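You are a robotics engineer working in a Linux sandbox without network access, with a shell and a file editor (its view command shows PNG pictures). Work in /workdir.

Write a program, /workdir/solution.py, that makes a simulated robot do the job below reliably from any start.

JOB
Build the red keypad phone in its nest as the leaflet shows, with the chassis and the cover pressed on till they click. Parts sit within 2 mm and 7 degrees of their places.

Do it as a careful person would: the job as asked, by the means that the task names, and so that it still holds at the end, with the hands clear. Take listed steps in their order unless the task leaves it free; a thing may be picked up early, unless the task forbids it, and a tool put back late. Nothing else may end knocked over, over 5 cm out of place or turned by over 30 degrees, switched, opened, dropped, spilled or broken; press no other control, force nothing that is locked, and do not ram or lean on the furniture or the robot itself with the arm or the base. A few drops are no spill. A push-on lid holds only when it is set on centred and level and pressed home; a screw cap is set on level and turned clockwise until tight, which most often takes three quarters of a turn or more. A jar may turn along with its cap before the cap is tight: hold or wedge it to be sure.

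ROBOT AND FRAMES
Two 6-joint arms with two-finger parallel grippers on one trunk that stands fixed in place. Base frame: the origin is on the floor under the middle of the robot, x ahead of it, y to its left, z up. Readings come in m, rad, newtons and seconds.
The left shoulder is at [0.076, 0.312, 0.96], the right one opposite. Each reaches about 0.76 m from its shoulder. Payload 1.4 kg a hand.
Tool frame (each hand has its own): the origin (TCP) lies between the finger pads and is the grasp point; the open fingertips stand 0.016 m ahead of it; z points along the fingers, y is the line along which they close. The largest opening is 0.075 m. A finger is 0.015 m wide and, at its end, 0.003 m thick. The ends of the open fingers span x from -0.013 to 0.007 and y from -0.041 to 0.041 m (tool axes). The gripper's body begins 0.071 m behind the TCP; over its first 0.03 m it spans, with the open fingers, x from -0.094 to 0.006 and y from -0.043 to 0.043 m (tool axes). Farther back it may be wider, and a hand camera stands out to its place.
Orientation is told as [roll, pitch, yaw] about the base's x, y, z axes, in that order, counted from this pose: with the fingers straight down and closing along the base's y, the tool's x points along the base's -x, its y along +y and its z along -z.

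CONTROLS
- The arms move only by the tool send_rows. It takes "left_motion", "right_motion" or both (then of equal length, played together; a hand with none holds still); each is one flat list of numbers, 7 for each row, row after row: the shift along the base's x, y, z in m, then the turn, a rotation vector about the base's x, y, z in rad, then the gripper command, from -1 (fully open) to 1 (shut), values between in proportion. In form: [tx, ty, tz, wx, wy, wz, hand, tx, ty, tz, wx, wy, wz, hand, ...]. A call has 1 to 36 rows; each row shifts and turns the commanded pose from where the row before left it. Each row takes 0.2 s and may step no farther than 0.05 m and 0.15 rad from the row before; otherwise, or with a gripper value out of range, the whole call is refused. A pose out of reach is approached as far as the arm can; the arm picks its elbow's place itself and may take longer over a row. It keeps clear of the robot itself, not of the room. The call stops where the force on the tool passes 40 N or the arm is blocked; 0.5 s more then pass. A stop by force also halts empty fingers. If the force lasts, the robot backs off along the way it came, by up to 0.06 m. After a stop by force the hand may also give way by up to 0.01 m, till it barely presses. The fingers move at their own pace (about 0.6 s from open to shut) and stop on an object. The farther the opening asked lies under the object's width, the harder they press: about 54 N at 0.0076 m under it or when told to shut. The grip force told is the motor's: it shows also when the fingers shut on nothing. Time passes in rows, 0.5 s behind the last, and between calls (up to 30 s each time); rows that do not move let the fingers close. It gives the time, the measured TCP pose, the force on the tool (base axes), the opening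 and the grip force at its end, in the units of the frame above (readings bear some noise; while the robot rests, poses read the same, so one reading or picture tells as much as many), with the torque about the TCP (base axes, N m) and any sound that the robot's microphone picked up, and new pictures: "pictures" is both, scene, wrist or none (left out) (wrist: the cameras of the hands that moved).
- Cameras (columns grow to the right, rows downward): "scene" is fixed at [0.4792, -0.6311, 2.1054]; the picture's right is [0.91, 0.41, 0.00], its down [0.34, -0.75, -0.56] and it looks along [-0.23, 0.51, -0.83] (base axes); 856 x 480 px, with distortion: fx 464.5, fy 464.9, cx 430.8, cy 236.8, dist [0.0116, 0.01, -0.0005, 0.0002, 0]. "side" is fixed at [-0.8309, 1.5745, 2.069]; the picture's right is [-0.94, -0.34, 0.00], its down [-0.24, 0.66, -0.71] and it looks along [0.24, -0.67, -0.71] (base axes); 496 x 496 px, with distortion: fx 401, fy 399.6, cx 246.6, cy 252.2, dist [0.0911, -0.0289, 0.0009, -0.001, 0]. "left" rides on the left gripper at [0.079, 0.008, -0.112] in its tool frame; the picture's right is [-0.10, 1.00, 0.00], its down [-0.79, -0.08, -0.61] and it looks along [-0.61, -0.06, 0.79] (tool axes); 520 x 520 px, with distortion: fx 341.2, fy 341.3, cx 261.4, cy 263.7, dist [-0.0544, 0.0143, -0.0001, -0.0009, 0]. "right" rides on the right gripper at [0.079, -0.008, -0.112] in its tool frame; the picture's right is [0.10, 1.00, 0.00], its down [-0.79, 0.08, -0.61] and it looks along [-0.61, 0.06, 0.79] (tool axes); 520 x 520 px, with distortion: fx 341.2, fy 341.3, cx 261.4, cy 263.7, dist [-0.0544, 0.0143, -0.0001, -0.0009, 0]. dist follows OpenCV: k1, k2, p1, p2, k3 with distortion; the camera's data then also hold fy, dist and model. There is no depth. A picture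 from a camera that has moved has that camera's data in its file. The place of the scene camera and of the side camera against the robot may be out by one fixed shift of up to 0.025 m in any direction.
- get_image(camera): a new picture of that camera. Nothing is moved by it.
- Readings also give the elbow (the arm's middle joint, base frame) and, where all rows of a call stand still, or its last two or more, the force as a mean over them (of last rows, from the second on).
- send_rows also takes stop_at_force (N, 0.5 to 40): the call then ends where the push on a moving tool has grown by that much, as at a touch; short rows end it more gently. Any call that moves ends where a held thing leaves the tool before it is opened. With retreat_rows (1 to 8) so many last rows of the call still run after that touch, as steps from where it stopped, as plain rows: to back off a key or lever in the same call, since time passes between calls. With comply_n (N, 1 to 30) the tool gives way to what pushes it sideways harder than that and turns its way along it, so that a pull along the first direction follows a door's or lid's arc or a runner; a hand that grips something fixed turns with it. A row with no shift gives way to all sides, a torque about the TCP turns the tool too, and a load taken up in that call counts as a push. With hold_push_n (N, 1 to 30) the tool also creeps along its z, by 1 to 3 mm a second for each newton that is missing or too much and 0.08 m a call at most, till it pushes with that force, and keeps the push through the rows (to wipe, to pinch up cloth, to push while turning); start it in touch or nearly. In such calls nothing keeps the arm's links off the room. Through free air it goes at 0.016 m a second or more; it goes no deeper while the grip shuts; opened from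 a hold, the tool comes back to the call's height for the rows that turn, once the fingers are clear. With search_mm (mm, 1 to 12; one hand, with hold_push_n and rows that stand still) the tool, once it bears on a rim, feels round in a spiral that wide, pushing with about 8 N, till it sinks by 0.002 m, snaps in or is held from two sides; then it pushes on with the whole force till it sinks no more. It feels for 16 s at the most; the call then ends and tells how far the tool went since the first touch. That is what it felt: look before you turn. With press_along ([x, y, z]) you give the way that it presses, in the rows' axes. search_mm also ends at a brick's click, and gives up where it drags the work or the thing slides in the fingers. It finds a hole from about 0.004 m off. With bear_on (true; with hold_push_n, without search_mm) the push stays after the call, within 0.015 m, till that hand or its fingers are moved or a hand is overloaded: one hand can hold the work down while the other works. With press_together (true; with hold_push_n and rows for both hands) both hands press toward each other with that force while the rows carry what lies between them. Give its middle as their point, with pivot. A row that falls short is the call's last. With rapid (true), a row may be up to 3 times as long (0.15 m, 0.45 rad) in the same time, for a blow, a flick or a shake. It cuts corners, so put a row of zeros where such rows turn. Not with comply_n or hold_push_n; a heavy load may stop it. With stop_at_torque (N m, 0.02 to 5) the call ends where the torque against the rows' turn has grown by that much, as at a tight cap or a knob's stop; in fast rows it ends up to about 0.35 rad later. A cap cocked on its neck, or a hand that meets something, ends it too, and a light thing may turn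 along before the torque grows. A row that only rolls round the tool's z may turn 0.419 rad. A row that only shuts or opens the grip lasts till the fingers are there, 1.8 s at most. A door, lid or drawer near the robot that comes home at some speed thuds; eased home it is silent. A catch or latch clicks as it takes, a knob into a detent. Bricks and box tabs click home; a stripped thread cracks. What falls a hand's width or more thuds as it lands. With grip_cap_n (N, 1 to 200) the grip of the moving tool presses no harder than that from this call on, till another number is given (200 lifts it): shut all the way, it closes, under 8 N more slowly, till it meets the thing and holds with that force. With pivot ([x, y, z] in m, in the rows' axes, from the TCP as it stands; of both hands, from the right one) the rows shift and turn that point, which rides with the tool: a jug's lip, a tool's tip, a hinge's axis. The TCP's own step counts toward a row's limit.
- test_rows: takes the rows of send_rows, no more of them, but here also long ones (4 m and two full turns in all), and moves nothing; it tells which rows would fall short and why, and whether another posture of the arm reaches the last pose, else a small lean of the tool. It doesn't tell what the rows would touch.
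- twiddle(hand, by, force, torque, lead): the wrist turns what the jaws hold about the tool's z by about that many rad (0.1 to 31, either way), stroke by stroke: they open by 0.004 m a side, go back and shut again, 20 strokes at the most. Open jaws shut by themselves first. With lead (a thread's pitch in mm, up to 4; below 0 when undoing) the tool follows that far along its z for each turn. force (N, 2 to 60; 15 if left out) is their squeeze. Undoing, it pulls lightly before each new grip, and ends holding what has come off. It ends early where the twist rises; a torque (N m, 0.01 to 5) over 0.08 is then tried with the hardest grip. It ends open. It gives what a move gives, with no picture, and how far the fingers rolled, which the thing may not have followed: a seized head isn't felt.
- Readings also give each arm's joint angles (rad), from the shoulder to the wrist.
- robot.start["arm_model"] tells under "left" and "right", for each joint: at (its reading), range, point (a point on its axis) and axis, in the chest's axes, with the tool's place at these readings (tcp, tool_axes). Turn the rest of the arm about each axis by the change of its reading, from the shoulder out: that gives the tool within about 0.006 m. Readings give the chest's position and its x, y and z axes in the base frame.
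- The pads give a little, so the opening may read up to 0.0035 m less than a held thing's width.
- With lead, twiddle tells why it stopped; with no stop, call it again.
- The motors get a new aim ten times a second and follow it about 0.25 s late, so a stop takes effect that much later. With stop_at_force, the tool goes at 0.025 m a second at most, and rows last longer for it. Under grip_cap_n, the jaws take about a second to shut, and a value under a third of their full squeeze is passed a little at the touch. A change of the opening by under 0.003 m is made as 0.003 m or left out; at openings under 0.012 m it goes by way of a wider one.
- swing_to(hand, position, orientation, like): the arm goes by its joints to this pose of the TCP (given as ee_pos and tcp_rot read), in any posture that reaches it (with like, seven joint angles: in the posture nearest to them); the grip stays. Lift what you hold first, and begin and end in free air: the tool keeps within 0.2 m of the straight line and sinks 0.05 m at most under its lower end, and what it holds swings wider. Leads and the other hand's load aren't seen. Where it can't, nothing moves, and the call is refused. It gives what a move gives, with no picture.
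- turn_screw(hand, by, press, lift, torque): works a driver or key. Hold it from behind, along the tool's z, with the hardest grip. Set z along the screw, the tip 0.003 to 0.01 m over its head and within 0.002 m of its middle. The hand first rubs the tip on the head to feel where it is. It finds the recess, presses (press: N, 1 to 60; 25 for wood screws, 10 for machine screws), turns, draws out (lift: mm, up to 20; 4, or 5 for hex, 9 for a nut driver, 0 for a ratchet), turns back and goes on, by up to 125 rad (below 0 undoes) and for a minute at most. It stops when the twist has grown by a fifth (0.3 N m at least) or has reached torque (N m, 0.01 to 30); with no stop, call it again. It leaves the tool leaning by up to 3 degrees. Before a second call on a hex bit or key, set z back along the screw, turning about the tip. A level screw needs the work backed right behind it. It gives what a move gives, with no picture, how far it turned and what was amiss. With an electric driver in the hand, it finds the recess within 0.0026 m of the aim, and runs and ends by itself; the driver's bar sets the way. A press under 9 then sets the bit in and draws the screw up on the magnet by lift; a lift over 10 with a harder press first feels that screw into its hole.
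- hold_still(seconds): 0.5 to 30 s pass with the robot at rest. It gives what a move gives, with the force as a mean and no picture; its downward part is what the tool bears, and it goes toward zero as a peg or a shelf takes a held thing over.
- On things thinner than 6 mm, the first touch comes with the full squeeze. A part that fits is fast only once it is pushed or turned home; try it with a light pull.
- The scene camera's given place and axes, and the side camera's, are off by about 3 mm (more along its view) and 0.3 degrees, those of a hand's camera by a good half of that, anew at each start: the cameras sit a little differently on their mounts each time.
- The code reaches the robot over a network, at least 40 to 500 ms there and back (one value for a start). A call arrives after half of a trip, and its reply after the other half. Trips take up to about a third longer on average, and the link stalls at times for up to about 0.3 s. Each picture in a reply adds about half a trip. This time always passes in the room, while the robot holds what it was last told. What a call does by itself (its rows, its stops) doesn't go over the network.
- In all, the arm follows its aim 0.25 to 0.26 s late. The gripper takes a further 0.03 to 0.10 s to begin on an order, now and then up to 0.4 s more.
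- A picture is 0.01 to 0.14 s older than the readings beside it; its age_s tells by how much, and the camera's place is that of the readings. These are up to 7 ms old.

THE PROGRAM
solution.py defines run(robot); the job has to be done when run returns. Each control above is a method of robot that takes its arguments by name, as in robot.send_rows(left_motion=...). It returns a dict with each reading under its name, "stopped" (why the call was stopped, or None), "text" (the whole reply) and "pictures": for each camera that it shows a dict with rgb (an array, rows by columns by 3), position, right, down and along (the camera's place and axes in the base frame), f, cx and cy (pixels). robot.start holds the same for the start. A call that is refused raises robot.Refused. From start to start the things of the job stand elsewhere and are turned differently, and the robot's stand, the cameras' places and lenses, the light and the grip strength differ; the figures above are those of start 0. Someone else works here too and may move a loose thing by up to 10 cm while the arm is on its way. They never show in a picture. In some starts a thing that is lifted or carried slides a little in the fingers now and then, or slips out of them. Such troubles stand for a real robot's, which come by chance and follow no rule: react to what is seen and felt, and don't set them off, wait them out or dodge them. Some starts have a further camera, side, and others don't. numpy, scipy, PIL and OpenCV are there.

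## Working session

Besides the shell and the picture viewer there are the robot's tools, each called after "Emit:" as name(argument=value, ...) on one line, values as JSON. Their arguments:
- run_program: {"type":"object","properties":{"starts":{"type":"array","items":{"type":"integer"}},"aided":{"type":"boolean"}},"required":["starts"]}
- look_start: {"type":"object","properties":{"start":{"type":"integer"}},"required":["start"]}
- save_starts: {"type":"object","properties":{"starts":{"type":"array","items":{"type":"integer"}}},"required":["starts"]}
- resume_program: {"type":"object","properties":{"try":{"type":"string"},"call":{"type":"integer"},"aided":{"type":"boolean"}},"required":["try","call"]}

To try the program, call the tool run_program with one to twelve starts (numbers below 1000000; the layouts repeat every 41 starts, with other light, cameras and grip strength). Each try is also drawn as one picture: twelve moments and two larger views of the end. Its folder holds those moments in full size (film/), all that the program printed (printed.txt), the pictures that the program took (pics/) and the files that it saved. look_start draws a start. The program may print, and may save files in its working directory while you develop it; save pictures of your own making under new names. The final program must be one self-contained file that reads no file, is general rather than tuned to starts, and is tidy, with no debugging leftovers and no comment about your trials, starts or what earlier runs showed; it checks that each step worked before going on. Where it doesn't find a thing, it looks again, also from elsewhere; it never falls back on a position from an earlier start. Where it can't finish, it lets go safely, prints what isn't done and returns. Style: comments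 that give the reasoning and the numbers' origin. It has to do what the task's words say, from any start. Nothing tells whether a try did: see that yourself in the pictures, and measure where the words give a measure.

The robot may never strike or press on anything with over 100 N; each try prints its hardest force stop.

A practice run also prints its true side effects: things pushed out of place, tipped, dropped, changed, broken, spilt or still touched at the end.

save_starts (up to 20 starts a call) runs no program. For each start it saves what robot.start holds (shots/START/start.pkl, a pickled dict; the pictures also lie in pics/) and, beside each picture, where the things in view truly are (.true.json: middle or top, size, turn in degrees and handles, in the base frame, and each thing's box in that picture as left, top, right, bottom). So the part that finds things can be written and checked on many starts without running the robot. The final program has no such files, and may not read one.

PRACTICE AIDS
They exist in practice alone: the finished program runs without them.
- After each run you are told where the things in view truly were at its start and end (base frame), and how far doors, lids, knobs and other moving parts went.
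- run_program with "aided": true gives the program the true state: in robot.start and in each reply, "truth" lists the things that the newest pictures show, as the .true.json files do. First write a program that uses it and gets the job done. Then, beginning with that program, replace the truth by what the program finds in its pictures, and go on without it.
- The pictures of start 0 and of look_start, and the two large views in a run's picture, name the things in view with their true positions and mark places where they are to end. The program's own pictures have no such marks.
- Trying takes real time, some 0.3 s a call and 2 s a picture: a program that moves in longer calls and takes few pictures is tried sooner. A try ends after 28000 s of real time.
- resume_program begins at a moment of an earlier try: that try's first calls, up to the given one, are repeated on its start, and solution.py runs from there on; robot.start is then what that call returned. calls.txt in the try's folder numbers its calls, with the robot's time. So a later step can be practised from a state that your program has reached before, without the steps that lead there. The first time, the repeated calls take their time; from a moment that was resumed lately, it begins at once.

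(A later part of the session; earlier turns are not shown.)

Emit:
run_program(starts=[309,350,391,432,321,362,403,324,365,406,361,473], aided=true)

```text
start 309: the program ran to its end; ended at 213 s after 440 calls; force stops 0; side effects: none; picture: runs/060_start309/film.png
truly, at the start (base frame, m): face shell middle [0.236, 0.202, 0.755], turned -95.0 degrees; earpiece middle [0.469, 0.222, 0.752], turned -95.0 degrees; display middle [0.403, 0.228, 0.752], turned -95.0 degrees; keypad middle [0.395, 0.145, 0.752], turned -95.0 degrees; microphone middle [0.461, 0.139, 0.752], turned -95.0 degrees; main board middle [0.322, 0.194, 0.751], turned -95.0 degrees; camera middle [0.496, -0.159, 0.753], turned -88.0 degrees; torch lamp middle [0.498, -0.203, 0.753], turned -88.0 degrees; loudspeaker middle [0.434, -0.286, 0.753], turned -88.0 degrees; vibration motor middle [0.5, -0.247, 0.753], turned -88.0 degrees; small battery middle [0.429, -0.172, 0.753], turned -88.0 degrees; test card middle [0.502, -0.291, 0.75], turned -88.0 degrees; chassis middle [0.189, -0.112, 0.746], turned 90.0 degrees; battery cover middle [0.265, -0.274, 0.747], turned 17.0 degrees; blue parts mat middle [0.343, 0.192, 0.745], turned -95.0 degrees; thumb nut middle [0.269, 0.394, 0.747], turned -90.0 degrees
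truly, at the end (base frame, m): face shell middle [0.236, 0.202, 0.755], turned -95.0 degrees; earpiece middle [0.469, 0.222, 0.752], turned -95.0 degrees; display middle [0.403, 0.228, 0.752], turned -95.0 degrees; keypad middle [0.395, 0.145, 0.752], turned -95.0 degrees; main board middle [0.322, 0.194, 0.751], turned -95.0 degrees; loudspeaker middle [0.434, -0.287, 0.753], turned -87.0 degrees; small battery middle [0.429, -0.173, 0.753], turned -87.0 degrees; aerial middle [0.432, -0.235, 0.753], turned -87.0 degrees; test card middle [0.503, -0.292, 0.75], turned -87.0 degrees; chassis middle [0.221, -0.111, 0.746], turned 52.0 degrees; battery cover middle [0.266, -0.275, 0.747], turned 17.0 degrees; blue parts mat middle [0.38, -0.231, 0.745], turned -87.0 degrees; blue parts mat middle [0.343, 0.192, 0.745], turned -95.0 degrees
[('nest', array([384.0, -37.0]), -91), ('chas', array([ 187.0, -106.0]), 89), ('batt', array([ 259.0, -268.0]), 16)]
chassis swings 2 ('left', 0, 0, 0)
    job.pick(step, grip, exact=stage is None)
    ~~~~~~~~^^^^^^^^^^^^^^^^^^^^^^^^^^^^^^^^^
  File "solution.py", line 1633, in pick
    raise Trouble(f'the {part.name} lies too near the robot')
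<run_path>.Trouble: the chassis lies too near the robot

start 350: the program ran to its end; ended at 311 s after 337 calls; force stops 0; side effects: none; picture: runs/060_start350/film.png
truly, at the start (base frame, m): face shell middle [0.236, 0.202, 0.755], turned -95.0 degrees; earpiece middle [0.469, 0.222, 0.752], turned -95.0 degrees; display middle [0.403, 0.228, 0.752], turned -95.0 degrees; keypad middle [0.395, 0.145, 0.752], turned -95.0 degrees; microphone middle [0.461, 0.139, 0.752], turned -95.0 degrees; main board middle [0.322, 0.194, 0.751], turned -95.0 degrees; camera middle [0.496, -0.159, 0.753], turned -88.0 degrees; torch lamp middle [0.498, -0.203, 0.753], turned -88.0 degrees; loudspeaker middle [0.434, -0.286, 0.753], turned -88.0 degrees; vibration motor middle [0.5, -0.247, 0.753], turned -88.0 degrees; small battery middle [0.429, -0.172, 0.753], turned -88.0 degrees; aerial middle [0.431, -0.234, 0.753], turned -88.0 degrees; test card middle [0.502, -0.291, 0.75], turned -88.0 degrees; chassis middle [0.189, -0.112, 0.746], turned 90.0 degrees; battery cover middle [0.265, -0.274, 0.747], turned 17.0 degrees; blue parts mat middle [0.379, -0.231, 0.745], turned -88.0 degrees
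truly, at the end (base frame, m): face shell middle [0.236, 0.202, 0.755], turned -95.0 degrees; earpiece middle [0.469, 0.222, 0.752], turned -95.0 degrees; display middle [0.403, 0.228, 0.752], turned -95.0 degrees; keypad middle [0.395, 0.145, 0.752], turned -95.0 degrees; main board middle [0.322, 0.194, 0.751], turned -95.0 degrees; camera middle [0.499, -0.162, 0.753], turned -86.0 degrees; torch lamp middle [0.501, -0.206, 0.753], turned -86.0 degrees; loudspeaker middle [0.438, -0.289, 0.753], turned -87.0 degrees; vibration motor middle [0.504, -0.249, 0.753], turned -86.0 degrees; small battery middle [0.431, -0.176, 0.753], turned -86.0 degrees; aerial middle [0.435, -0.238, 0.753], turned -86.0 degrees; test card middle [0.507, -0.293, 0.75], turned -86.0 degrees; chassis middle [0.261, -0.048, 0.746], turned 32.0 degrees; battery cover middle [0.269, -0.28, 0.747], turned 18.0 degrees; blue parts mat middle [0.383, -0.235, 0.745], turned -86.0 degrees; blue parts mat middle [0.343, 0.192, 0.745], turned -95.0 degrees
[('nest', array([384.0, -37.0]), -91), ('chas', array([179.0, -95.0]), 89), ('batt', array([ 259.0, -268.0]), 16)]
chassis swings 1 ('left', 0, 0, 0)

start 391: the program ran to its end; ended at 283 s after 457 calls; force stops 0; side effects: none; picture: runs/060_start391/film.png
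truly, at the start (base frame, m): face shell middle [0.236, 0.202, 0.755], turned -95.0 degrees; earpiece middle [0.469, 0.222, 0.752], turned -95.0 degrees; display middle [0.403, 0.229, 0.752], turned -95.0 degrees; keypad middle [0.395, 0.145, 0.752], turned -95.0 degrees; microphone middle [0.461, 0.139, 0.752], turned -95.0 degrees; main board middle [0.322, 0.194, 0.751], turned -95.0 degrees; camera middle [0.496, -0.159, 0.753], turned -88.0 degrees; torch lamp middle [0.498, -0.203, 0.753], turned -88.0 degrees; loudspeaker middle [0.434, -0.286, 0.753], turned -88.0 degrees; vibration motor middle [0.5, -0.247, 0.753], turned -88.0 degrees; small battery middle [0.429, -0.172, 0.753], turned -88.0 degrees; aerial middle [0.431, -0.234, 0.753], turned -88.0 degrees; test card middle [0.502, -0.291, 0.75], turned -88.0 degrees; chassis middle [0.189, -0.112, 0.746], turned 90.0 degrees; battery cover middle [0.265, -0.273, 0.747], turned 17.0 degrees; blue parts mat middle [0.343, 0.192, 0.745], turned -95.0 degrees
truly, at the end (base frame, m): face shell middle [0.236, 0.202, 0.755], turned -95.0 degrees; earpiece middle [0.469, 0.222, 0.752], turned -95.0 degrees; display middle [0.403, 0.229, 0.752], turned -95.0 degrees; keypad middle [0.395, 0.145, 0.752], turned -95.0 degrees; microphone middle [0.461, 0.139, 0.752], turned -95.0 degrees; main board middle [0.322, 0.194, 0.751], turned -95.0 degrees; camera middle [0.497, -0.16, 0.753], turned -87.0 degrees; loudspeaker middle [0.434, -0.287, 0.753], turned -87.0 degrees; vibration motor middle [0.5, -0.247, 0.753], turned -87.0 degrees; small battery middle [0.429, -0.173, 0.753], turned -87.0 degrees; aerial middle [0.432, -0.235, 0.753], turned -87.0 degrees; test card middle [0.502, -0.291, 0.75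], turned -87.0 degrees; chassis middle [0.26, -0.047, 0.746], turned 32.0 degrees; battery cover middle [0.265, -0.274, 0.747], turned 17.0 degrees; blue parts mat middle [0.38, -0.231, 0.745], turned -87.0 degrees; blue parts mat middle [0.343, 0.192, 0.745], turned -95.0 degrees
[('nest', array([384.0, -37.0]), -91), ('chas', array([ 187.0, -106.0]), 89), ('batt', array([ 258.0, -269.0]), 16)]
chassis swings 2 ('left', 0, 0, 0)

start 432: the program ran to its end; ended at 283 s after 322 calls; force stops 0; side effects: none; picture: runs/060_start432/film.png
truly, at the start (base frame, m): face shell middle [0.236, 0.202, 0.755], turned -95.0 degrees; earpiece middle [0.469, 0.222, 0.752], turned -95.0 degrees; display middle [0.403, 0.228, 0.752], turned -95.0 degrees; keypad middle [0.395, 0.145, 0.752], turned -95.0 degrees; microphone middle [0.461, 0.139, 0.752], turned -95.0 degrees; main board middle [0.322, 0.194, 0.751], turned -95.0 degrees; camera middle [0.496, -0.159, 0.753], turned -88.0 degrees; torch lamp middle [0.498, -0.203, 0.753], turned -88.0 degrees; loudspeaker middle [0.434, -0.286, 0.753], turned -88.0 degrees; vibration motor middle [0.5, -0.247, 0.753], turned -88.0 degrees; small battery middle [0.429, -0.172, 0.753], turned -88.0 degrees; aerial middle [0.431, -0.234, 0.753], turned -88.0 degrees; test card middle [0.502, -0.291, 0.75], turned -88.0 degrees; chassis middle [0.189, -0.112, 0.746], turned 90.0 degrees; battery cover middle [0.265, -0.274, 0.747], turned 17.0 degrees; thumb nut middle [0.269, 0.452, 0.747], turned -90.0 degrees
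truly, at the end (base frame, m): face shell middle [0.236, 0.202, 0.755], turned -95.0 degrees; display middle [0.403, 0.228, 0.752], turned -95.0 degrees; keypad middle [0.395, 0.145, 0.752], turned -95.0 degrees; main board middle [0.322, 0.194, 0.751], turned -95.0 degrees; camera middle [0.499, -0.161, 0.753], turned -87.0 degrees; loudspeaker middle [0.438, -0.289, 0.753], turned -87.0 degrees; small battery middle [0.431, -0.175, 0.753], turned -87.0 degrees; aerial middle [0.435, -0.237, 0.753], turned -87.0 degrees; test card middle [0.506, -0.293, 0.75], turned -87.0 degrees; chassis middle [0.261, -0.048, 0.746], turned 32.0 degrees; battery cover middle [0.269, -0.278, 0.747], turned 18.0 degrees; blue parts mat middle [0.382, -0.234, 0.745], turned -87.0 degrees; blue parts mat middle [0.343, 0.192, 0.745], turned -95.0 degrees; keypad phone leaflet middle [0.687, 0.009, 0.873], turned -91.0 degrees; thumb nut middle [0.269, 0.394, 0.747], turned -90.0 degrees
[('nest', array([384.0, -36.0]), -91), ('chas', array([179.0, -96.0]), 89), ('batt', array([ 259.0, -269.0]), 16)]
chassis swings 1 ('left', 0, 0, 0)

start 321: the program ran to its end; ended at 208 s after 327 calls; force stops 0; side effects: none; picture: runs/060_start321/film.png
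truly, at the start (base frame, m): face shell middle [0.261, 0.24, 0.755], turned -96.0 degrees; earpiece middle [0.494, 0.258, 0.752], turned -96.0 degrees; display middle [0.428, 0.265, 0.752], turned -96.0 degrees; keypad middle [0.42, 0.181, 0.752], turned -96.0 degrees; microphone middle [0.485, 0.174, 0.752], turned -96.0 degrees; main board middle [0.346, 0.231, 0.751], turned -96.0 degrees; camera middle [0.475, -0.131, 0.753], turned -88.0 degrees; torch lamp middle [0.476, -0.175, 0.753], turned -88.0 degrees; loudspeaker middle [0.411, -0.257, 0.753], turned -88.0 degrees; vibration motor middle [0.478, -0.219, 0.753], turned -88.0 degrees; small battery middle [0.408, -0.143, 0.753], turned -88.0 degrees; aerial middle [0.409, -0.205, 0.753], turned -88.0 degrees; test card middle [0.479, -0.263, 0.75], turned -88.0 degrees; chassis middle [0.371, -0.333, 0.747], turned 151.0 degrees; battery cover middle [0.186, -0.063, 0.746], turned -84.0 degrees; blue parts mat middle [0.368, 0.229, 0.745], turned -96.0 degrees
truly, at the end (base frame, m): face shell middle [0.261, 0.24, 0.755], turned -96.0 degrees; earpiece middle [0.494, 0.258, 0.752], turned -96.0 degrees; display middle [0.428, 0.265, 0.752], turned -96.0 degrees; keypad middle [0.42, 0.181, 0.752], turned -96.0 degrees; microphone middle [0.485, 0.174, 0.752], turned -96.0 degrees; main board middle [0.346, 0.231, 0.751], turned -96.0 degrees; camera middle [0.475, -0.131, 0.753], turned -88.0 degrees; loudspeaker middle [0.411, -0.257, 0.753], turned -88.0 degrees; vibration motor middle [0.478, -0.219, 0.753], turned -88.0 degrees; small battery middle [0.408, -0.143, 0.753], turned -88.0 degrees; aerial middle [0.409, -0.205, 0.753], turned -88.0 degrees; test card middle [0.479, -0.263,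 0.75], turned -88.0 degrees; chassis middle [0.371, -0.333, 0.747], turned 151.0 degrees; battery cover middle [0.268, 0.01, 0.744], turned -119.0 degrees; thumb nut middle [0.269, 0.444, 0.747], turned -90.0 degrees; stop sleeve middle [0.339, 0.454, 0.752], turned -90.0 degrees
[('nest', array([386.0,  15.0]), -91), ('chas', array([ 365.0, -328.0]), 150), ('batt', array([184.0, -55.0]), -85)]
battery cover swings 1 ('right', 180, 0, 0)

start 362: the program ran to its end; ended at 284 s after 535 calls; force stops 0; side effects: none; picture: runs/060_start362/film.png
truly, at the start (base frame, m): face shell middle [0.261, 0.24, 0.755], turned -96.0 degrees; earpiece middle [0.494, 0.258, 0.752], turned -96.0 degrees; display middle [0.428, 0.265, 0.752], turned -96.0 degrees; keypad middle [0.42, 0.181, 0.752], turned -96.0 degrees; microphone middle [0.485, 0.174, 0.752], turned -96.0 degrees; main board middle [0.346, 0.231, 0.751], turned -96.0 degrees; camera middle [0.475, -0.131, 0.753], turned -88.0 degrees; torch lamp middle [0.476, -0.175, 0.753], turned -88.0 degrees; loudspeaker middle [0.411, -0.257, 0.753], turned -88.0 degrees; vibration motor middle [0.478, -0.219, 0.753], turned -88.0 degrees; small battery middle [0.408, -0.143, 0.753], turned -88.0 degrees; aerial middle [0.409, -0.205, 0.753], turned -88.0 degrees; test card middle [0.479, -0.263, 0.75], turned -88.0 degrees; chassis middle [0.371, -0.333, 0.747], turned 151.0 degrees; battery cover middle [0.186, -0.063, 0.746], turned -84.0 degrees; thumb nut middle [0.269, 0.444, 0.747], turned -90.0 degrees
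truly, at the end (base frame, m): face shell middle [0.261, 0.24, 0.755], turned -96.0 degrees; earpiece middle [0.494, 0.258, 0.752], turned -96.0 degrees; display middle [0.428, 0.265, 0.752], turned -96.0 degrees; keypad middle [0.42, 0.181, 0.752], turned -96.0 degrees; microphone middle [0.485, 0.174, 0.752], turned -96.0 degrees; main board middle [0.346, 0.231, 0.751], turned -96.0 degrees; camera middle [0.475, -0.131, 0.753], turned -88.0 degrees; torch lamp middle [0.476, -0.175, 0.753], turned -88.0 degrees; loudspeaker middle [0.411, -0.257, 0.753], turned -88.0 degrees; vibration motor middle [0.478, -0.219, 0.753], turned -88.0 degrees; small battery middle [0.408, -0.143, 0.753], turned -88.0 degrees; aerial middle [0.409, -0.205, 0.753], turned -88.0 degrees; test card middle [0.479, -0.263, 0.75], turned -88.0 degrees; chassis middle [0.371, -0.333, 0.747], turned 151.0 degrees; battery cover middle [0.267, 0.01, 0.744], turned -118.0 degrees; thumb nut middle [0.269, 0.444, 0.747], turned -90.0 degrees
[('nest', array([384.0,  15.0]), -91), ('chas', array([ 366.0, -328.0]), 150), ('batt', array([183.0, -55.0]), -84)]
battery cover swings 2 ('right', 180, 0, 0)

start 403: the program ran to its end; ended at 330 s after 491 calls; force stops 0; side effects: none; picture: runs/060_start403/film.png
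truly, at the start (base frame, m): face shell middle [0.261, 0.24, 0.755], turned -96.0 degrees; earpiece middle [0.494, 0.258, 0.752], turned -96.0 degrees; display middle [0.428, 0.265, 0.752], turned -96.0 degrees; keypad middle [0.42, 0.181, 0.752], turned -96.0 degrees; microphone middle [0.485, 0.174, 0.752], turned -96.0 degrees; main board middle [0.346, 0.231, 0.751], turned -96.0 degrees; camera middle [0.475, -0.131, 0.753], turned -88.0 degrees; torch lamp middle [0.476, -0.175, 0.753], turned -88.0 degrees; loudspeaker middle [0.411, -0.257, 0.753], turned -88.0 degrees; vibration motor middle [0.478, -0.219, 0.753], turned -88.0 degrees; small battery middle [0.408, -0.143, 0.753], turned -88.0 degrees; aerial middle [0.409, -0.205, 0.753], turned -88.0 degrees; test card middle [0.479, -0.263, 0.75], turned -88.0 degrees; chassis middle [0.371, -0.333, 0.747], turned 151.0 degrees; battery cover middle [0.186, -0.063, 0.746], turned -84.0 degrees; blue parts mat middle [0.357, -0.2, 0.745], turned -88.0 degrees
truly, at the end (base frame, m): face shell middle [0.261, 0.24, 0.755], turned -96.0 degrees; earpiece middle [0.494, 0.258, 0.752], turned -96.0 degrees; display middle [0.428, 0.265, 0.752], turned -96.0 degrees; keypad middle [0.42, 0.181, 0.752], turned -96.0 degrees; microphone middle [0.485, 0.174, 0.752], turned -96.0 degrees; main board middle [0.346, 0.231, 0.751], turned -96.0 degrees; camera middle [0.475, -0.131, 0.753], turned -88.0 degrees; loudspeaker middle [0.411, -0.257, 0.753], turned -88.0 degrees; vibration motor middle [0.478, -0.219, 0.753], turned -88.0 degrees; small battery middle [0.408, -0.143, 0.753], turned -88.0 degrees; aerial middle [0.409, -0.205, 0.753], turned -88.0 degrees; test card middle [0.479, -0.263, 0.75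], turned -88.0 degrees; chassis middle [0.371, -0.333, 0.747], turned 151.0 degrees; battery cover middle [0.269, 0.009, 0.744], turned -118.0 degrees; thumb nut middle [0.269, 0.444, 0.747], turned -90.0 degrees; stop sleeve middle [0.339, 0.454, 0.752], turned -90.0 degrees
[('nest', array([384.0,  18.0]), -90), ('chas', array([ 366.0, -328.0]), 150), ('batt', array([184.0, -54.0]), -85)]
battery cover swings 2 ('right', 180, 0, 0)

start 324: the program ran to its end; ended at 404 s after 177 calls; force stops 0; side effects: none; picture: runs/060_start324/film.png
truly, at the start (base frame, m): face shell middle [0.334, 0.16, 0.755], turned -89.0 degrees; earpiece middle [0.563, 0.208, 0.752], turned -89.0 degrees; display middle [0.497, 0.206, 0.752], turned -89.0 degrees; keypad middle [0.499, 0.122, 0.752], turned -89.0 degrees; microphone middle [0.565, 0.124, 0.752], turned -89.0 degrees; main board middle [0.42, 0.162, 0.751], turned -89.0 degrees; camera middle [0.598, -0.275, 0.753], turned -85.0 degrees; loudspeaker middle [0.541, -0.404, 0.753], turned -85.0 degrees; vibration motor middle [0.605, -0.363, 0.753], turned -85.0 degrees; small battery middle [0.531, -0.291, 0.753], turned -85.0 degrees; aerial middle [0.536, -0.353, 0.753], turned -85.0 degrees; test card middle [0.609, -0.406, 0.75], turned -85.0 degrees; chassis middle [0.396, -0.298, 0.749], turned -38.0 degrees; battery cover middle [0.588, -0.16, 0.744], turned 116.0 degrees; thumb nut middle [0.369, 0.402, 0.747], turned -90.0 degrees; thumb nut middle [0.369, 0.46, 0.747], turned -90.0 degrees
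truly, at the end (base frame, m): face shell middle [0.484, -0.09, 0.753], turned -90.0 degrees; earpiece middle [0.409, -0.09, 0.742], turned -119.0 degrees; display middle [0.497, 0.206, 0.752], turned -89.0 degrees; keypad middle [0.499, 0.122, 0.752], turned -89.0 degrees; microphone middle [0.484, -0.143, 0.752], turned -90.0 degrees; main board middle [0.42, 0.162, 0.751], turned -89.0 degrees; camera middle [0.598, -0.275, 0.753], turned -85.0 degrees; loudspeaker middle [0.541, -0.404, 0.753], turned -85.0 degrees; vibration motor middle [0.605, -0.363, 0.753], turned -85.0 degrees; small battery middle [0.531, -0.291, 0.753], turned -85.0 degrees; aerial middle [0.536, -0.353, 0.753], turned -85.0 degrees; test card middle [0.609, -0.406, 0.75], turned -85.0 degrees; chassis middle [0.396, -0.298, 0.749], turned -38.0 degrees; battery cover middle [0.588, -0.16, 0.744], turned 116.0 degrees; thumb nut middle [0.369, 0.402, 0.747], turned -90.0 degrees; thumb nut middle [0.369, 0.344, 0.747], turned -90.0 degrees
[('nest', array([485.0, -91.0]), -91), ('chas', array([ 396.0, -297.0]), -39), ('batt', array([ 590.0, -162.0]), 115)]
    reply = self.robot.send_rows(**{**rows, 'pictures': 'wrist' if first + 36 >= len(aims) else 'none', **options})
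  File "solution.py", line 2112, in call
    if s.n > CONFIG.get('most', 1200) or DEV['clock'] > CONFIG.get('clock', 9999): raise RuntimeError('call budget')
                                                                                   ^^^^^^^^^^^^^^^^^^^^^^^^^^^^^^^^^
RuntimeError: call budget

start 365: the program ran to its end; ended at 400 s after 225 calls; force stops 0; side effects: kp ear is still touched; picture: runs/060_start365/film.png
truly, at the start (base frame, m): face shell middle [0.334, 0.16, 0.755], turned -89.0 degrees; earpiece middle [0.563, 0.208, 0.752], turned -89.0 degrees; display middle [0.497, 0.206, 0.752], turned -89.0 degrees; keypad middle [0.499, 0.122, 0.752], turned -89.0 degrees; microphone middle [0.565, 0.124, 0.752], turned -89.0 degrees; main board middle [0.42, 0.162, 0.751], turned -89.0 degrees; camera middle [0.598, -0.275, 0.753], turned -85.0 degrees; torch lamp middle [0.602, -0.319, 0.753], turned -85.0 degrees; loudspeaker middle [0.541, -0.404, 0.753], turned -85.0 degrees; vibration motor middle [0.605, -0.363, 0.753], turned -85.0 degrees; small battery middle [0.531, -0.291, 0.753], turned -85.0 degrees; aerial middle [0.536, -0.353, 0.753], turned -85.0 degrees; test card middle [0.609, -0.406, 0.75], turned -85.0 degrees; chassis middle [0.396, -0.298, 0.749], turned -38.0 degrees; battery cover middle [0.588, -0.16, 0.744], turned 116.0 degrees; thumb nut middle [0.369, 0.402, 0.747], turned -90.0 degrees
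truly, at the end (base frame, m): face shell middle [0.484, -0.09, 0.753], turned -90.0 degrees; earpiece middle [0.483, -0.036, 0.756], turned -90.0 degrees; display middle [0.497, 0.206, 0.752], turned -89.0 degrees; keypad middle [0.499, 0.122, 0.752], turned -89.0 degrees; microphone middle [0.483, -0.143, 0.752], turned -90.0 degrees; main board middle [0.42, 0.162, 0.751], turned -89.0 degrees; camera middle [0.598, -0.275, 0.753], turned -85.0 degrees; loudspeaker middle [0.541, -0.404, 0.753], turned -85.0 degrees; small battery middle [0.531, -0.291, 0.753], turned -85.0 degrees; aerial middle [0.536, -0.353, 0.753], turned -85.0 degrees; test card middle [0.609, -0.406, 0.75], turned -85.0 degrees; chassis middle [0.396, -0.298, 0.749], turned -38.0 degrees; battery cover middle [0.588, -0.16, 0.744], turned 116.0 degrees; blue parts mat middle [0.442, 0.163, 0.745], turned -89.0 degrees; thumb nut middle [0.369, 0.402, 0.747], turned -90.0 degrees; thumb nut middle [0.369, 0.344, 0.747], turned -90.0 degrees
[('nest', array([484.0, -91.0]), -90), ('chas', array([ 396.0, -297.0]), -38), ('batt', array([ 589.0, -161.0]), 115)]
    reply = self.robot.send_rows(**{**rows, 'pictures': 'wrist' if first + 36 >= len(aims) else 'none', **options})
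  File "solution.py", line 2112, in call
    if s.n > CONFIG.get('most', 1200) or DEV['clock'] > CONFIG.get('clock', 9999): raise RuntimeError('call budget')
                                                                                   ^^^^^^^^^^^^^^^^^^^^^^^^^^^^^^^^^
RuntimeError: call budget

start 406: the program ran to its end; ended at 404 s after 213 calls; force stops 0; side effects: none; picture: runs/060_start406/film.png
truly, at the start (base frame, m): face shell middle [0.334, 0.16, 0.755], turned -89.0 degrees; display middle [0.497, 0.206, 0.752], turned -89.0 degrees; keypad middle [0.499, 0.122, 0.752], turned -89.0 degrees; main board middle [0.42, 0.162, 0.751], turned -89.0 degrees; loudspeaker middle [0.541, -0.404, 0.753], turned -85.0 degrees; vibration motor middle [0.605, -0.363, 0.753], turned -85.0 degrees; small battery middle [0.531, -0.291, 0.753], turned -85.0 degrees; test card middle [0.609, -0.406, 0.75], turned -85.0 degrees; chassis middle [0.396, -0.298, 0.749], turned -38.0 degrees; battery cover middle [0.588, -0.16, 0.744], turned 116.0 degrees; thumb nut middle [0.369, 0.402, 0.747], turned -90.0 degrees; thumb nut middle [0.369, 0.46, 0.747], turned -90.0 degrees; thumb nut middle [0.369, 0.344, 0.747], turned -90.0 degrees; thumb nut middle [0.369, 0.518, 0.747], turned -90.0 degrees; stop sleeve middle [0.439, 0.406, 0.752], turned -90.0 degrees; stop sleeve middle [0.439, 0.354, 0.752], turned -90.0 degrees
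truly, at the end (base frame, m): face shell middle [0.484, -0.09, 0.753], turned -90.0 degrees; earpiece middle [0.41, -0.082, 0.742], turned -119.0 degrees; display middle [0.497, 0.206, 0.752], turned -89.0 degrees; keypad middle [0.499, 0.122, 0.752], turned -89.0 degrees; microphone middle [0.483, -0.145, 0.752], turned -90.0 degrees; main board middle [0.42, 0.162, 0.751], turned -89.0 degrees; loudspeaker middle [0.541, -0.404, 0.753], turned -85.0 degrees; small battery middle [0.531, -0.291, 0.753], turned -85.0 degrees; test card middle [0.609, -0.406, 0.75], turned -85.0 degrees; chassis middle [0.396, -0.298, 0.749], turned -38.0 degrees; battery cover middle [0.588, -0.16, 0.744], turned 116.0 degrees; thumb nut middle [0.369, 0.402, 0.747], turned -90.0 degrees; thumb nut middle [0.369, 0.344, 0.747], turned -90.0 degrees; thumb nut middle [0.369, 0.46, 0.747], turned -90.0 degrees; blue parts mat middle [0.442, 0.163, 0.745], turned -89.0 degrees; thumb nut middle [0.369, 0.518, 0.747], turned -90.0 degrees
[('nest', array([484.0, -90.0]), -90), ('chas', array([ 395.0, -297.0]), -39), ('batt', array([ 587.0, -160.0]), 115)]
                         ~~~~~~~~~~~~~~~~~~~~^^^^^^^^^^^^^^^^^^^^^^
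  File "solution.py", line 2112, in call
    if s.n > CONFIG.get('most', 1200) or DEV['clock'] > CONFIG.get('clock', 9999): raise RuntimeError('call budget')
                                                                                   ^^^^^^^^^^^^^^^^^^^^^^^^^^^^^^^^^
RuntimeError: call budget

start 361: the program ran to its end; ended at 150 s after 55 calls; force stops 0; side effects: none; picture: runs/060_start361/film.png
truly, at the start (base frame, m): face shell middle [0.381, 0.254, 0.755], turned -98.0 degrees; earpiece middle [0.615, 0.263, 0.752], turned -98.0 degrees; display middle [0.55, 0.272, 0.752], turned -98.0 degrees; keypad middle [0.538, 0.189, 0.752], turned -98.0 degrees; microphone middle [0.603, 0.179, 0.752], turned -98.0 degrees; main board middle [0.466, 0.242, 0.751], turned -98.0 degrees; camera middle [0.584, -0.142, 0.753], turned -90.0 degrees; loudspeaker middle [0.516, -0.266, 0.753], turned -90.0 degrees; small battery middle [0.516, -0.152, 0.753], turned -90.0 degrees; aerial middle [0.516, -0.214, 0.753], turned -90.0 degrees; test card middle [0.584, -0.274, 0.75], turned -90.0 degrees; chassis middle [0.322, -0.283, 0.748], turned -117.0 degrees; battery cover middle [0.693, -0.3, 0.744], turned -103.0 degrees; thumb nut middle [0.369, 0.444, 0.747], turned -90.0 degrees; thumb nut middle [0.369, 0.502, 0.747], turned -90.0 degrees; thumb nut middle [0.369, 0.56, 0.747], turned -90.0 degrees
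truly, at the end (base frame, m): face shell middle [0.381, 0.254, 0.755], turned -98.0 degrees; earpiece middle [0.615, 0.263, 0.752], turned -98.0 degrees; display middle [0.55, 0.272, 0.752], turned -98.0 degrees; keypad middle [0.538, 0.189, 0.752], turned -98.0 degrees; microphone middle [0.603, 0.179, 0.752], turned -98.0 degrees; main board middle [0.466, 0.242, 0.751], turned -98.0 degrees; camera middle [0.584, -0.142, 0.753], turned -90.0 degrees; loudspeaker middle [0.516, -0.266, 0.753], turned -90.0 degrees; small battery middle [0.516, -0.152, 0.753], turned -90.0 degrees; aerial middle [0.516, -0.214, 0.753], turned -90.0 degrees; test card middle [0.584, -0.274, 0.75], turned -90.0 degrees; chassis middle [0.321, -0.283, 0.748], turned -117.0 degrees; battery cover middle [0.358, 0.015, 0.744], turned -149.0 degrees; thumb nut middle [0.369, 0.444, 0.747], turned -90.0 degrees; thumb nut middle [0.369, 0.502, 0.747], turned -90.0 degrees; blue parts mat middle [0.464, -0.208, 0.745], turned -90.0 degrees
[('nest', array([484.0,   8.0]), -91), ('chas', array([ 319.0, -283.0]), -118), ('batt', array([ 690.0, -306.0]), -104)]
battery cover swings 1 ('right', 180, 40, 0)

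start 473: the program ran to its end; ended at 403 s after 654 calls; force stops 0; side effects: none; picture: runs/060_start473/film.png
truly, at the start (base frame, m): face shell middle [0.236, 0.202, 0.755], turned -95.0 degrees; earpiece middle [0.469, 0.222, 0.752], turned -95.0 degrees; display middle [0.403, 0.228, 0.752], turned -95.0 degrees; keypad middle [0.395, 0.145, 0.752], turned -95.0 degrees; microphone middle [0.461, 0.139, 0.752], turned -95.0 degrees; main board middle [0.322, 0.194, 0.751], turned -95.0 degrees; camera middle [0.496, -0.159, 0.753], turned -88.0 degrees; torch lamp middle [0.498, -0.203, 0.753], turned -88.0 degrees; loudspeaker middle [0.434, -0.286, 0.753], turned -88.0 degrees; vibration motor middle [0.5, -0.247, 0.753], turned -88.0 degrees; small battery middle [0.429, -0.172, 0.753], turned -88.0 degrees; aerial middle [0.431, -0.234, 0.753], turned -88.0 degrees; test card middle [0.502, -0.291, 0.75], turned -88.0 degrees; chassis middle [0.189, -0.112, 0.746], turned 90.0 degrees; battery cover middle [0.265, -0.274, 0.747], turned 17.0 degrees; blue parts mat middle [0.379, -0.231, 0.745], turned -88.0 degrees
truly, at the end (base frame, m): face shell middle [0.236, 0.202, 0.755], turned -95.0 degrees; earpiece middle [0.469, 0.222, 0.752], turned -95.0 degrees; display middle [0.403, 0.228, 0.752], turned -95.0 degrees; keypad middle [0.395, 0.145, 0.752], turned -95.0 degrees; microphone middle [0.461, 0.139, 0.752], turned -95.0 degrees; main board middle [0.322, 0.194, 0.751], turned -95.0 degrees; camera middle [0.496, -0.16, 0.753], turned -87.0 degrees; torch lamp middle [0.499, -0.204, 0.753], turned -87.0 degrees; loudspeaker middle [0.435, -0.287, 0.753], turned -87.0 degrees; vibration motor middle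 [0.501, -0.248, 0.753], turned -87.0 degrees; small battery middle [0.429, -0.174, 0.753], turned -87.0 degrees; aerial middle [0.432, -0.235, 0.753], turned -87.0 degrees; test card middle [0.503, -0.292, 0.75], turned -87.0 degrees; chassis middle [0.229, -0.116, 0.746], turned 22.0 degrees; battery cover middle [0.266, -0.276, 0.747], turned 17.0 degrees; blue parts mat middle [0.38, -0.232, 0.745], turned -87.0 degrees
[('nest', array([384.0, -37.0]), -91), ('chas', array([179.0, -95.0]), 89), ('batt', array([ 258.0, -269.0]), 16)]
                         ~~~~~~~~~~~~~~~~~~~~^^^^^^^^^^^^^^^^^^^^^^
  File "solution.py", line 2112, in call
    if s.n > CONFIG.get('most', 1200) or DEV['clock'] > CONFIG.get('clock', 9999): raise RuntimeError('call budget')
                                                                                   ^^^^^^^^^^^^^^^^^^^^^^^^^^^^^^^^^
RuntimeError: call budget
```

```bash
cd /workdir; for s in 473 309 350; do echo == $s; grep -E "\] swing|swung|TROUBLE|plan|again|held|unloaded|reply|pick" runs/060_start$s/log.txt | cut -c1-200; done; echo; grep -h again runs/060_start{324,365,406,361,321,362,403}/log.txt | cut -c1-150; grep -h -E "held|grip " runs/060_start{324,365,406}/log.txt | cut -c1-170; grep -h "\] real" runs/060_start*/log.txt | cut -c1-120
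```

```text
== 473
[57|6|110] plan chassis [178.7 -95.4] 89.05 None None
[248|6|110] swing right [ 150.9 -119.6  762.8] [ 217.5 -118.0  762.7] [ 0.0 40.0  0.0] [214.0 -81.4] 134.05 T[189 -112 0 y90 t0]
[249|7|174]    again 0 (0.7 247) [0.2 8.4 7.3] 1
[273|12|215] swung [ 186.9 -104.4  739.9] 89.12 T[190 -112 0 y90 t0]
[314|12|226] plan chassis [ 186.9 -104.4] 89.12 None None
[460|12|226] swing right [151.3 -56.7 760.6] [223.0 -60.1 760.6] [ 0.0 30.0  0.0] [ 205.2 -112.4] 44.12 T[190 -112 0 y90 t0]
[461|13|281]    again 0 (0.7 308) [ 10.1 -12.7  -4.1] 1
[463|14|288]    reply: right hand out of reach, approached as far as the arm can: row 21 (row 21: the arm would meet the robot's body; short by 0.004 m and 0.0 rad)
[464|14|289]    reply: right hand out of reach, approached as far as the arm can: row 1 (row 1: the arm would meet the robot's body; short by 0.004 m and 0.0 rad)
[465|14|290]    reply: right hand out of reach, approached as far as the arm can: row 1 (row 1: the arm would meet the robot's body; short by 0.004 m and 0.0 rad)
[466|14|291]    reply: right hand out of reach, approached as far as the arm can: row 1 (row 1: the arm would meet the robot's body; short by 0.005 m and 0.0 rad)
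[467|14|292]    reply: right hand out of reach, approached as far as the arm can: row 1 (row 1: the arm would meet the robot's body; short by 0.006 m and 0.017 rad)
[468|14|293]    reply: right hand out of reach, approached as far as the arm can: row 1 (row 1: the arm would meet the robot's body; short by 0.006 m and 0.017 rad)
[469|14|294]    reply: right hand out of reach, approached as far as the arm can: row 1 (row 1: the arm would meet the robot's body; short by 0.006 m and 0.017 rad)
[470|14|295]    reply: right hand out of reach, approached as far as the arm can: row 1 (row 1: the arm would meet the robot's body; short by 0.007 m and 0.017 rad)
[471|14|296]    reply: right hand out of reach, approached as far as the arm can: row 1 (row 1: the arm would meet the robot's body; short by 0.007 m and 0.017 rad)
[472|14|297]    reply: right hand out of reach, approached as far as the arm can: row 1 (row 1: the arm would meet the robot's body; short by 0.007 m and 0.017 rad)
[486|16|317] swung [209.3 -99.3 740.3] 73.99 T[209 -108 0 y75 t0]
[527|16|327] plan chassis [209.3 -99.3] 73.99 None None
[633|16|327] swing left [184.5 -43.3 761.0] [252.8 -65.3 761.2] [0.0 0.0 0.0] [ 224.9 -111.8] 28.99 T[209 -108 0 y75 t0]
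[634|17|371]    again 0 (0.65 291) [ 2.4 12.9 -1.8] 1
[654|20|403] swung [ 230.3 -106.8  739.9] 20.60 T[229 -116 0 y22 t0]
== 309
[48|6|59] plan chassis [ 187.1 -105.6] 89.06 None None
[194|6|59] swing right [ 153.3 -129.7  762.3] [ 225.8 -128.2  762.3] [ 0.0 40.0  0.0] [222.4 -91.6] 134.06 T[189 -112 0 y90 t0]
[195|7|86]    again 0 (0.79 276) [ 7.7 -1.4  8.0] 1
[197|8|94]    reply: right hand out of reach, approached as far as the arm can: row 25 (row 25: the arm would meet the robot's body; short by 0.003 m and 0.0 rad)
[198|8|95]    reply: right hand out of reach, approached as far as the arm can: row 1 (row 1: the arm would meet the robot's body; short by 0.003 m and 0.0 rad)
[199|8|96]    reply: right hand out of reach, approached as far as the arm can: row 1 (row 1: the arm would meet the robot's body; short by 0.003 m and 0.0 rad)
[200|8|96]    reply: right hand out of reach, approached as far as the arm can: row 1 (row 1: the arm would meet the robot's body; short by 0.003 m and 0.0 rad)
[220|10|123] swung [ 192.6 -102.6  740.5] 89.39 T[192 -111 0 y91 t0]
[261|10|132] plan chassis [ 192.6 -102.6] 89.39 None None
[409|10|132] swing right [159.8 -55.2 762.9] [231.4 -58.3 762.7] [ 0.0 40.0  0.0] [ 211.0 -110.5] 44.39 T[192 -111 0 y91 t0]
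[411|11|167]    reply: right hand out of reach, approached as far as the arm can: row 24 (row 24: the arm would meet the robot's body; short by 0.003 m and 0.0 rad)
[412|11|168]    reply: right hand out of reach, approached as far as the arm can: row 1 (row 1: the arm would meet the robot's body; short by 0.004 m and 0.0 rad)
[413|11|168]    reply: right hand out of reach, approached as far as the arm can: row 1 (row 1: the arm would meet the robot's body; short by 0.004 m and 0.0 rad)
[414|11|169]    reply: right hand out of reach, approached as far as the arm can: row 1 (row 1: the arm would meet the robot's body; short by 0.004 m and 0.0 rad)
[434|13|194] swung [ 223.1 -101.9  740.2] 50.41 T[221 -111 0 y52 t0]
[436|13|201] plan chassis [ 223.1 -101.9] 50.41 ('left', 0, 0, 0) None
[438|14|210]    again 0 (0.78 352) [ 6.1 14.4 -4.3] 1
[439|15|212] pick  [-15.1   2.6  24.6] (0.78 352) 0.90
== 350
[56|6|108] plan chassis [179.1 -95.2] 89.31 None None
[268|6|108] swing right [152.1 -70.1 763.2] [218.6 -73.6 763.1] [ 0.0 40.0  0.0] [ 214.0 -110.2] 44.31 T[189 -112 0 y90 t0]
[269|7|191]    again 0 (0.71 254) [2.0 7.6 6.3] 1
[291|10|231] swung [ 231.3 -101.5  740.2] 33.59 T[231 -115 0 y36 t0]
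[294|10|240] plan chassis [ 231.3 -101.5] 33.59 ('left', 0, 0, 0) None
[295|11|249]    again 0 (0.76 327) [ 4.7 18.8 -4.7] 1
[296|12|251] pick  [-14.8  13.0  20.7] (0.73 302) 0.94
[298|13|254] pick  [ 1.6 -1.4 13.0] (0.78 344) 0.96
[328|14|294] pick  [ 0.8  0.1 -0.5] (0.72 351) 0.95
[329|15|297] held  [ 0.9 -0.0  0.6 -0.1 -0.3 -0.1] slant 0 (0.76 354) opening -0.40 22.10 T[232 -114 0 y36 t0]
[337|16|311] unloaded T[261 -48 0 y32 t0]

[22|11|91]    again 0 None [0.0 0.0 0.0] 1
[23|12|93]    again 1 None [0.0 0.0 0.0] 1
[24|13|95]    again 2 None [0.0 0.0 0.0] 1
[25|11|88]    again 0 None [0.0 0.0 0.0] 1
[26|12|89]    again 1 None [0.0 0.0 0.0] 1
[27|13|90]    again 2 None [0.0 0.0 0.0] 1
[25|11|89]    again 0 None [0.0 0.0 0.0] 1
[26|12|90]    again 1 None [0.0 0.0 0.0] 1
[27|13|92]    again 2 None [0.0 0.0 0.0] 1
[36|14|114]    again 0 (0.99 444) [ 1.7 -7.8 -1.5] 1
[270|7|120]    again 0 (0.96 101) [10.7 -3.1  6.0] 1
[297|11|162]    again 0 (0.96 107) [ 1.7 -8.7 -9.3] 1
[319|16|187]    again 0 None [0.0 0.0 0.0] 1
[320|17|192]    again 1 None [0.0 0.0 0.0] 1
[321|18|196]    again 2 None [0.0 0.0 0.0] 1
[271|7|119]    again 0 (0.97 102) [ 9.7 -3.1  5.9] 1
[478|11|203]    again 0 (0.96 107) [ -1.4  -1.0 -12.5] 1
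[505|15|249]    again 0 (0.98 105) [  3.4 -11.6  -8.8] 1
[527|20|270]    again 0 None [0.0 0.0 0.0] 1
[528|21|273]    again 1 None [0.0 0.0 0.0] 1
[529|22|275]    again 2 None [0.0 0.0 0.0] 1
[271|7|148]    again 0 (0.93 99) [ 9.9 -2.3  6.6] 1
[461|14|288]    again 0 (0.99 107) [ 1.6 -9.7 -8.2] 1
[483|19|316]    again 0 None [0.0 0.0 0.0] 1
[484|20|318]    again 1 None [0.0 0.0 0.0] 1
[485|21|320]    again 2 None [0.0 0.0 0.0] 1
[10|6|62] grip left 0 0 0 staged
[21|10|86] held  [-1.0 -0.2  0.8 -0.8 -0.1  0.1] slant 0 (0.98 440) opening -0.60 17.20 T[333 160 10 y-89 t1]
[32|13|112] grip right 180 0 0 direct
[43|17|134] held  [ 0.4  0.0  0.4  0.3 -0.1  0.1] slant 0 (0.98 480) opening -0.60 17.80 T[360 -88 0 y-150 t0]
[77|23|200] grip left 90 20 0 staged
[94|27|231] held  [-0.1 -0.8  0.6 -0.4  0.0  0.0] slant 0 (0.73 32) opening -1.00 30.00 T[566 123 12 y-89 t0]
[102|29|256] grip right 180 0 0 direct
[121|33|290] held  [-0.3  0.1  0.3  0.0  0.1 -0.7] slant 0 (0.73 45) opening -0.70 17.30 T[409 -91 0 y-150 t0]
[151|38|342] grip left 180 -5 0 staged
[165|42|368] held  [-1.7  0.1  0.5  0.1  0.0 -0.1] slant 0 (0.97 50) opening -0.90 15.70 T[563 208 11 y-89 t1]
[174|44|395] grip right 180 10 0 direct
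[11|6|60] grip left 0 0 0 staged
[24|10|83] held  [-0.3 -0.0 -0.0 -0.4  0.1  0.1] slant 0 (0.98 440) opening -0.80 17.30 T[334 160 10 y-89 t1]
[35|13|105] grip right 180 0 0 direct
[46|17|124] held  [-0.4 -0.0  0.4  0.1  0.3 -0.1] slant 0 (0.98 481) opening -0.80 16.90 T[359 -88 0 y-150 t0]
[66|22|169] grip left 90 20 0 staged
[77|26|187] held  [-0.1 -0.8  1.1 -0.1 -0.0  0.1] slant 0 (0.97 44) opening -0.60 10.60 T[565 123 11 y-89 t0]
[85|28|206] grip right 180 0 0 direct
[99|32|227] held  [ 0.4  0.0 -0.8 -0.1  0.0 -0.3] slant 0 (0.82 50) opening -0.70 19.20 T[409 -89 1 y-149 t1]
[182|43|316] grip left 180 -5 0 staged
[194|47|337] held  [ 0.4  0.1  1.4  0.0 -0.2 -0.3] slant 0 (1 50) opening -0.90 16.70 T[563 208 11 y-89 t1]
[203|49|361] grip right 180 10 0 direct
[220|53|391] held  [ 0.0  0.1  1.0  0.1 -0.3 -0.3] slant 0 (1 92) opening -0.90 16.30 T[400 -90 0 y-120 t0]
[10|6|60] grip left 0 0 0 staged
[24|10|84] held  [-0.1 -0.1 -0.1 -0.2  0.1  0.1] slant 0 (0.98 450) opening -0.80 17.40 T[334 160 10 y-89 t0]
[35|13|109] grip right 180 0 0 direct
[52|18|135] held  [-1.6 -0.0  0.9  0.1  0.4 -0.2] slant 0 (0.97 488) opening -0.80 17.50 T[360 -87 0 y-150 t0]
[94|24|209] grip left 90 20 0 staged
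[115|28|240] held  [ 0.0  1.2  0.8 -0.1  0.1  0.1] slant 0 (0.73 31) opening -0.90 23.00 T[565 123 11 y-89 t0]
[124|30|261] grip right 180 0 0 direct
[138|34|283] held  [-0.7  0.1  1.2  0.1  0.1 -0.7] slant 0 (0.77 48) opening -0.60 16.10 T[408 -90 0 y-150 t0]
[177|39|337] grip left 180 -5 0 staged
[193|43|364] held  [-1.8  0.1  2.2  0.3 -0.4  1.6] slant 0 (0.86 32) opening -0.60 17.10 T[562 208 12 y-86 t3]
[204|46|378] held  [ 0.1  0.1  0.9 -0.1  0.2  0.3] slant 0 (0.97 50) opening -0.90 16.50 T[562 208 10 y-85 t1]
[212|48|400] grip right 180 5 0 direct
[7|6|26] real battery cover [663.0  97.1 741.4] 0.44 [0.35, 0.02, 0.02, 0.02] 85
[7|6|26] real battery cover [663.3  97.3 741.4] 0.44 [0.35, 0.04, 0.02, 0.02] 85
[7|6|26] real battery cover [669.9 116.4 741.4] 0.47 [0.39, 0.0, 0.0, 0.0] 93
[7|6|26] real battery cover [669.3 114.7 741.4] 0.47 [0.35, 0.0, 0.0, 0.0] 93
[7|6|26] real battery cover [658.4  83.9 741.4] 0.38 [0.3, 0.05, 0.05, 0.04] 79
[7|6|26] real battery cover [658.6  83.8 741.4] 0.38 [0.33, 0.05, 0.04, 0.04] 79
[7|6|28] real battery cover [ 587.4 -159.2  741.4] 0.96 [1.0, 0.99, 0.98, 0.96] 107
[7|6|28] real battery cover [ 588.6 -161.1  741.2] 0.90 [0.97, 0.95, 0.95, 0.87] 128
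[7|6|28] real battery cover [ 589.7 -161.6  741.1] 0.92 [0.98, 0.97, 0.97, 0.96] 118
[7|6|30] real battery cover [ 690.1 -305.5  741.3] 0.92 [0.99, 0.99, 0.99, 0.99] 71
[7|6|30] real battery cover [ 690.2 -305.5  741.3] 0.92 [0.99, 0.99, 0.99, 0.99] 71
[33|8|107] real battery cover [ 656.8 -287.8  739.7] 0.85 [0.99, 0.98, 0.87, 0.71] 126
[8|6|31] real battery cover [663.9  97.1 741.5] 0.46 [0.69, 0.02, 0.01, 0.0] 87
[8|6|31] real battery cover [664.8  98.6 741.5] 0.46 [0.64, 0.03, 0.02, 0.02] 87
[8|6|31] real battery cover [669.4 110.5 741.4] 0.50 [0.8, 0.03, 0.0, 0.0] 93
[8|6|31] real battery cover [669.6 110.8 741.3] 0.50 [0.8, 0.02, 0.0, 0.0] 93
[8|6|31] real battery cover [660.2  85.2 741.5] 0.41 [0.57, 0.06, 0.05, 0.05] 82
[8|6|31] real battery cover [659.8  84.7 741.5] 0.42 [0.56, 0.07, 0.04, 0.02] 82
[8|6|26] real battery cover [ 588.2 -158.9  741.5] 0.93 [0.99, 0.98, 0.98, 0.95] 105
[8|6|26] real battery cover [ 586.8 -161.2  741.3] 0.93 [0.99, 0.99, 0.97, 0.94] 127
[8|6|26] real battery cover [ 588.5 -160.9  741.0] 0.93 [0.99, 0.99, 0.97, 0.95] 117
[8|6|34] real battery cover [664.9  98.0 741.5] 0.46 [0.69, 0.07, 0.04, 0.04] 85
[8|6|34] real battery cover [666.0 100.3 741.5] 0.46 [0.72, 0.03, 0.01, 0.0] 87
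[8|6|34] real battery cover [661.3  87.3 741.5] 0.40 [0.53, 0.05, 0.05, 0.04] 81
[8|6|34] real battery cover [661.3  87.0 741.5] 0.40 [0.54, 0.07, 0.05, 0.02] 81
[8|6|34] real battery cover [672.5 118.3 741.4] 0.50 [0.82, 0.04, 0.0, 0.0] 94
[7|6|26] real battery cover [ 586.8 -158.0  741.4] 0.96 [1.0, 0.99, 0.99, 0.96] 98
[7|6|26] real battery cover [ 587.3 -160.2  741.4] 0.92 [0.98, 0.97, 0.96, 0.94] 125
```

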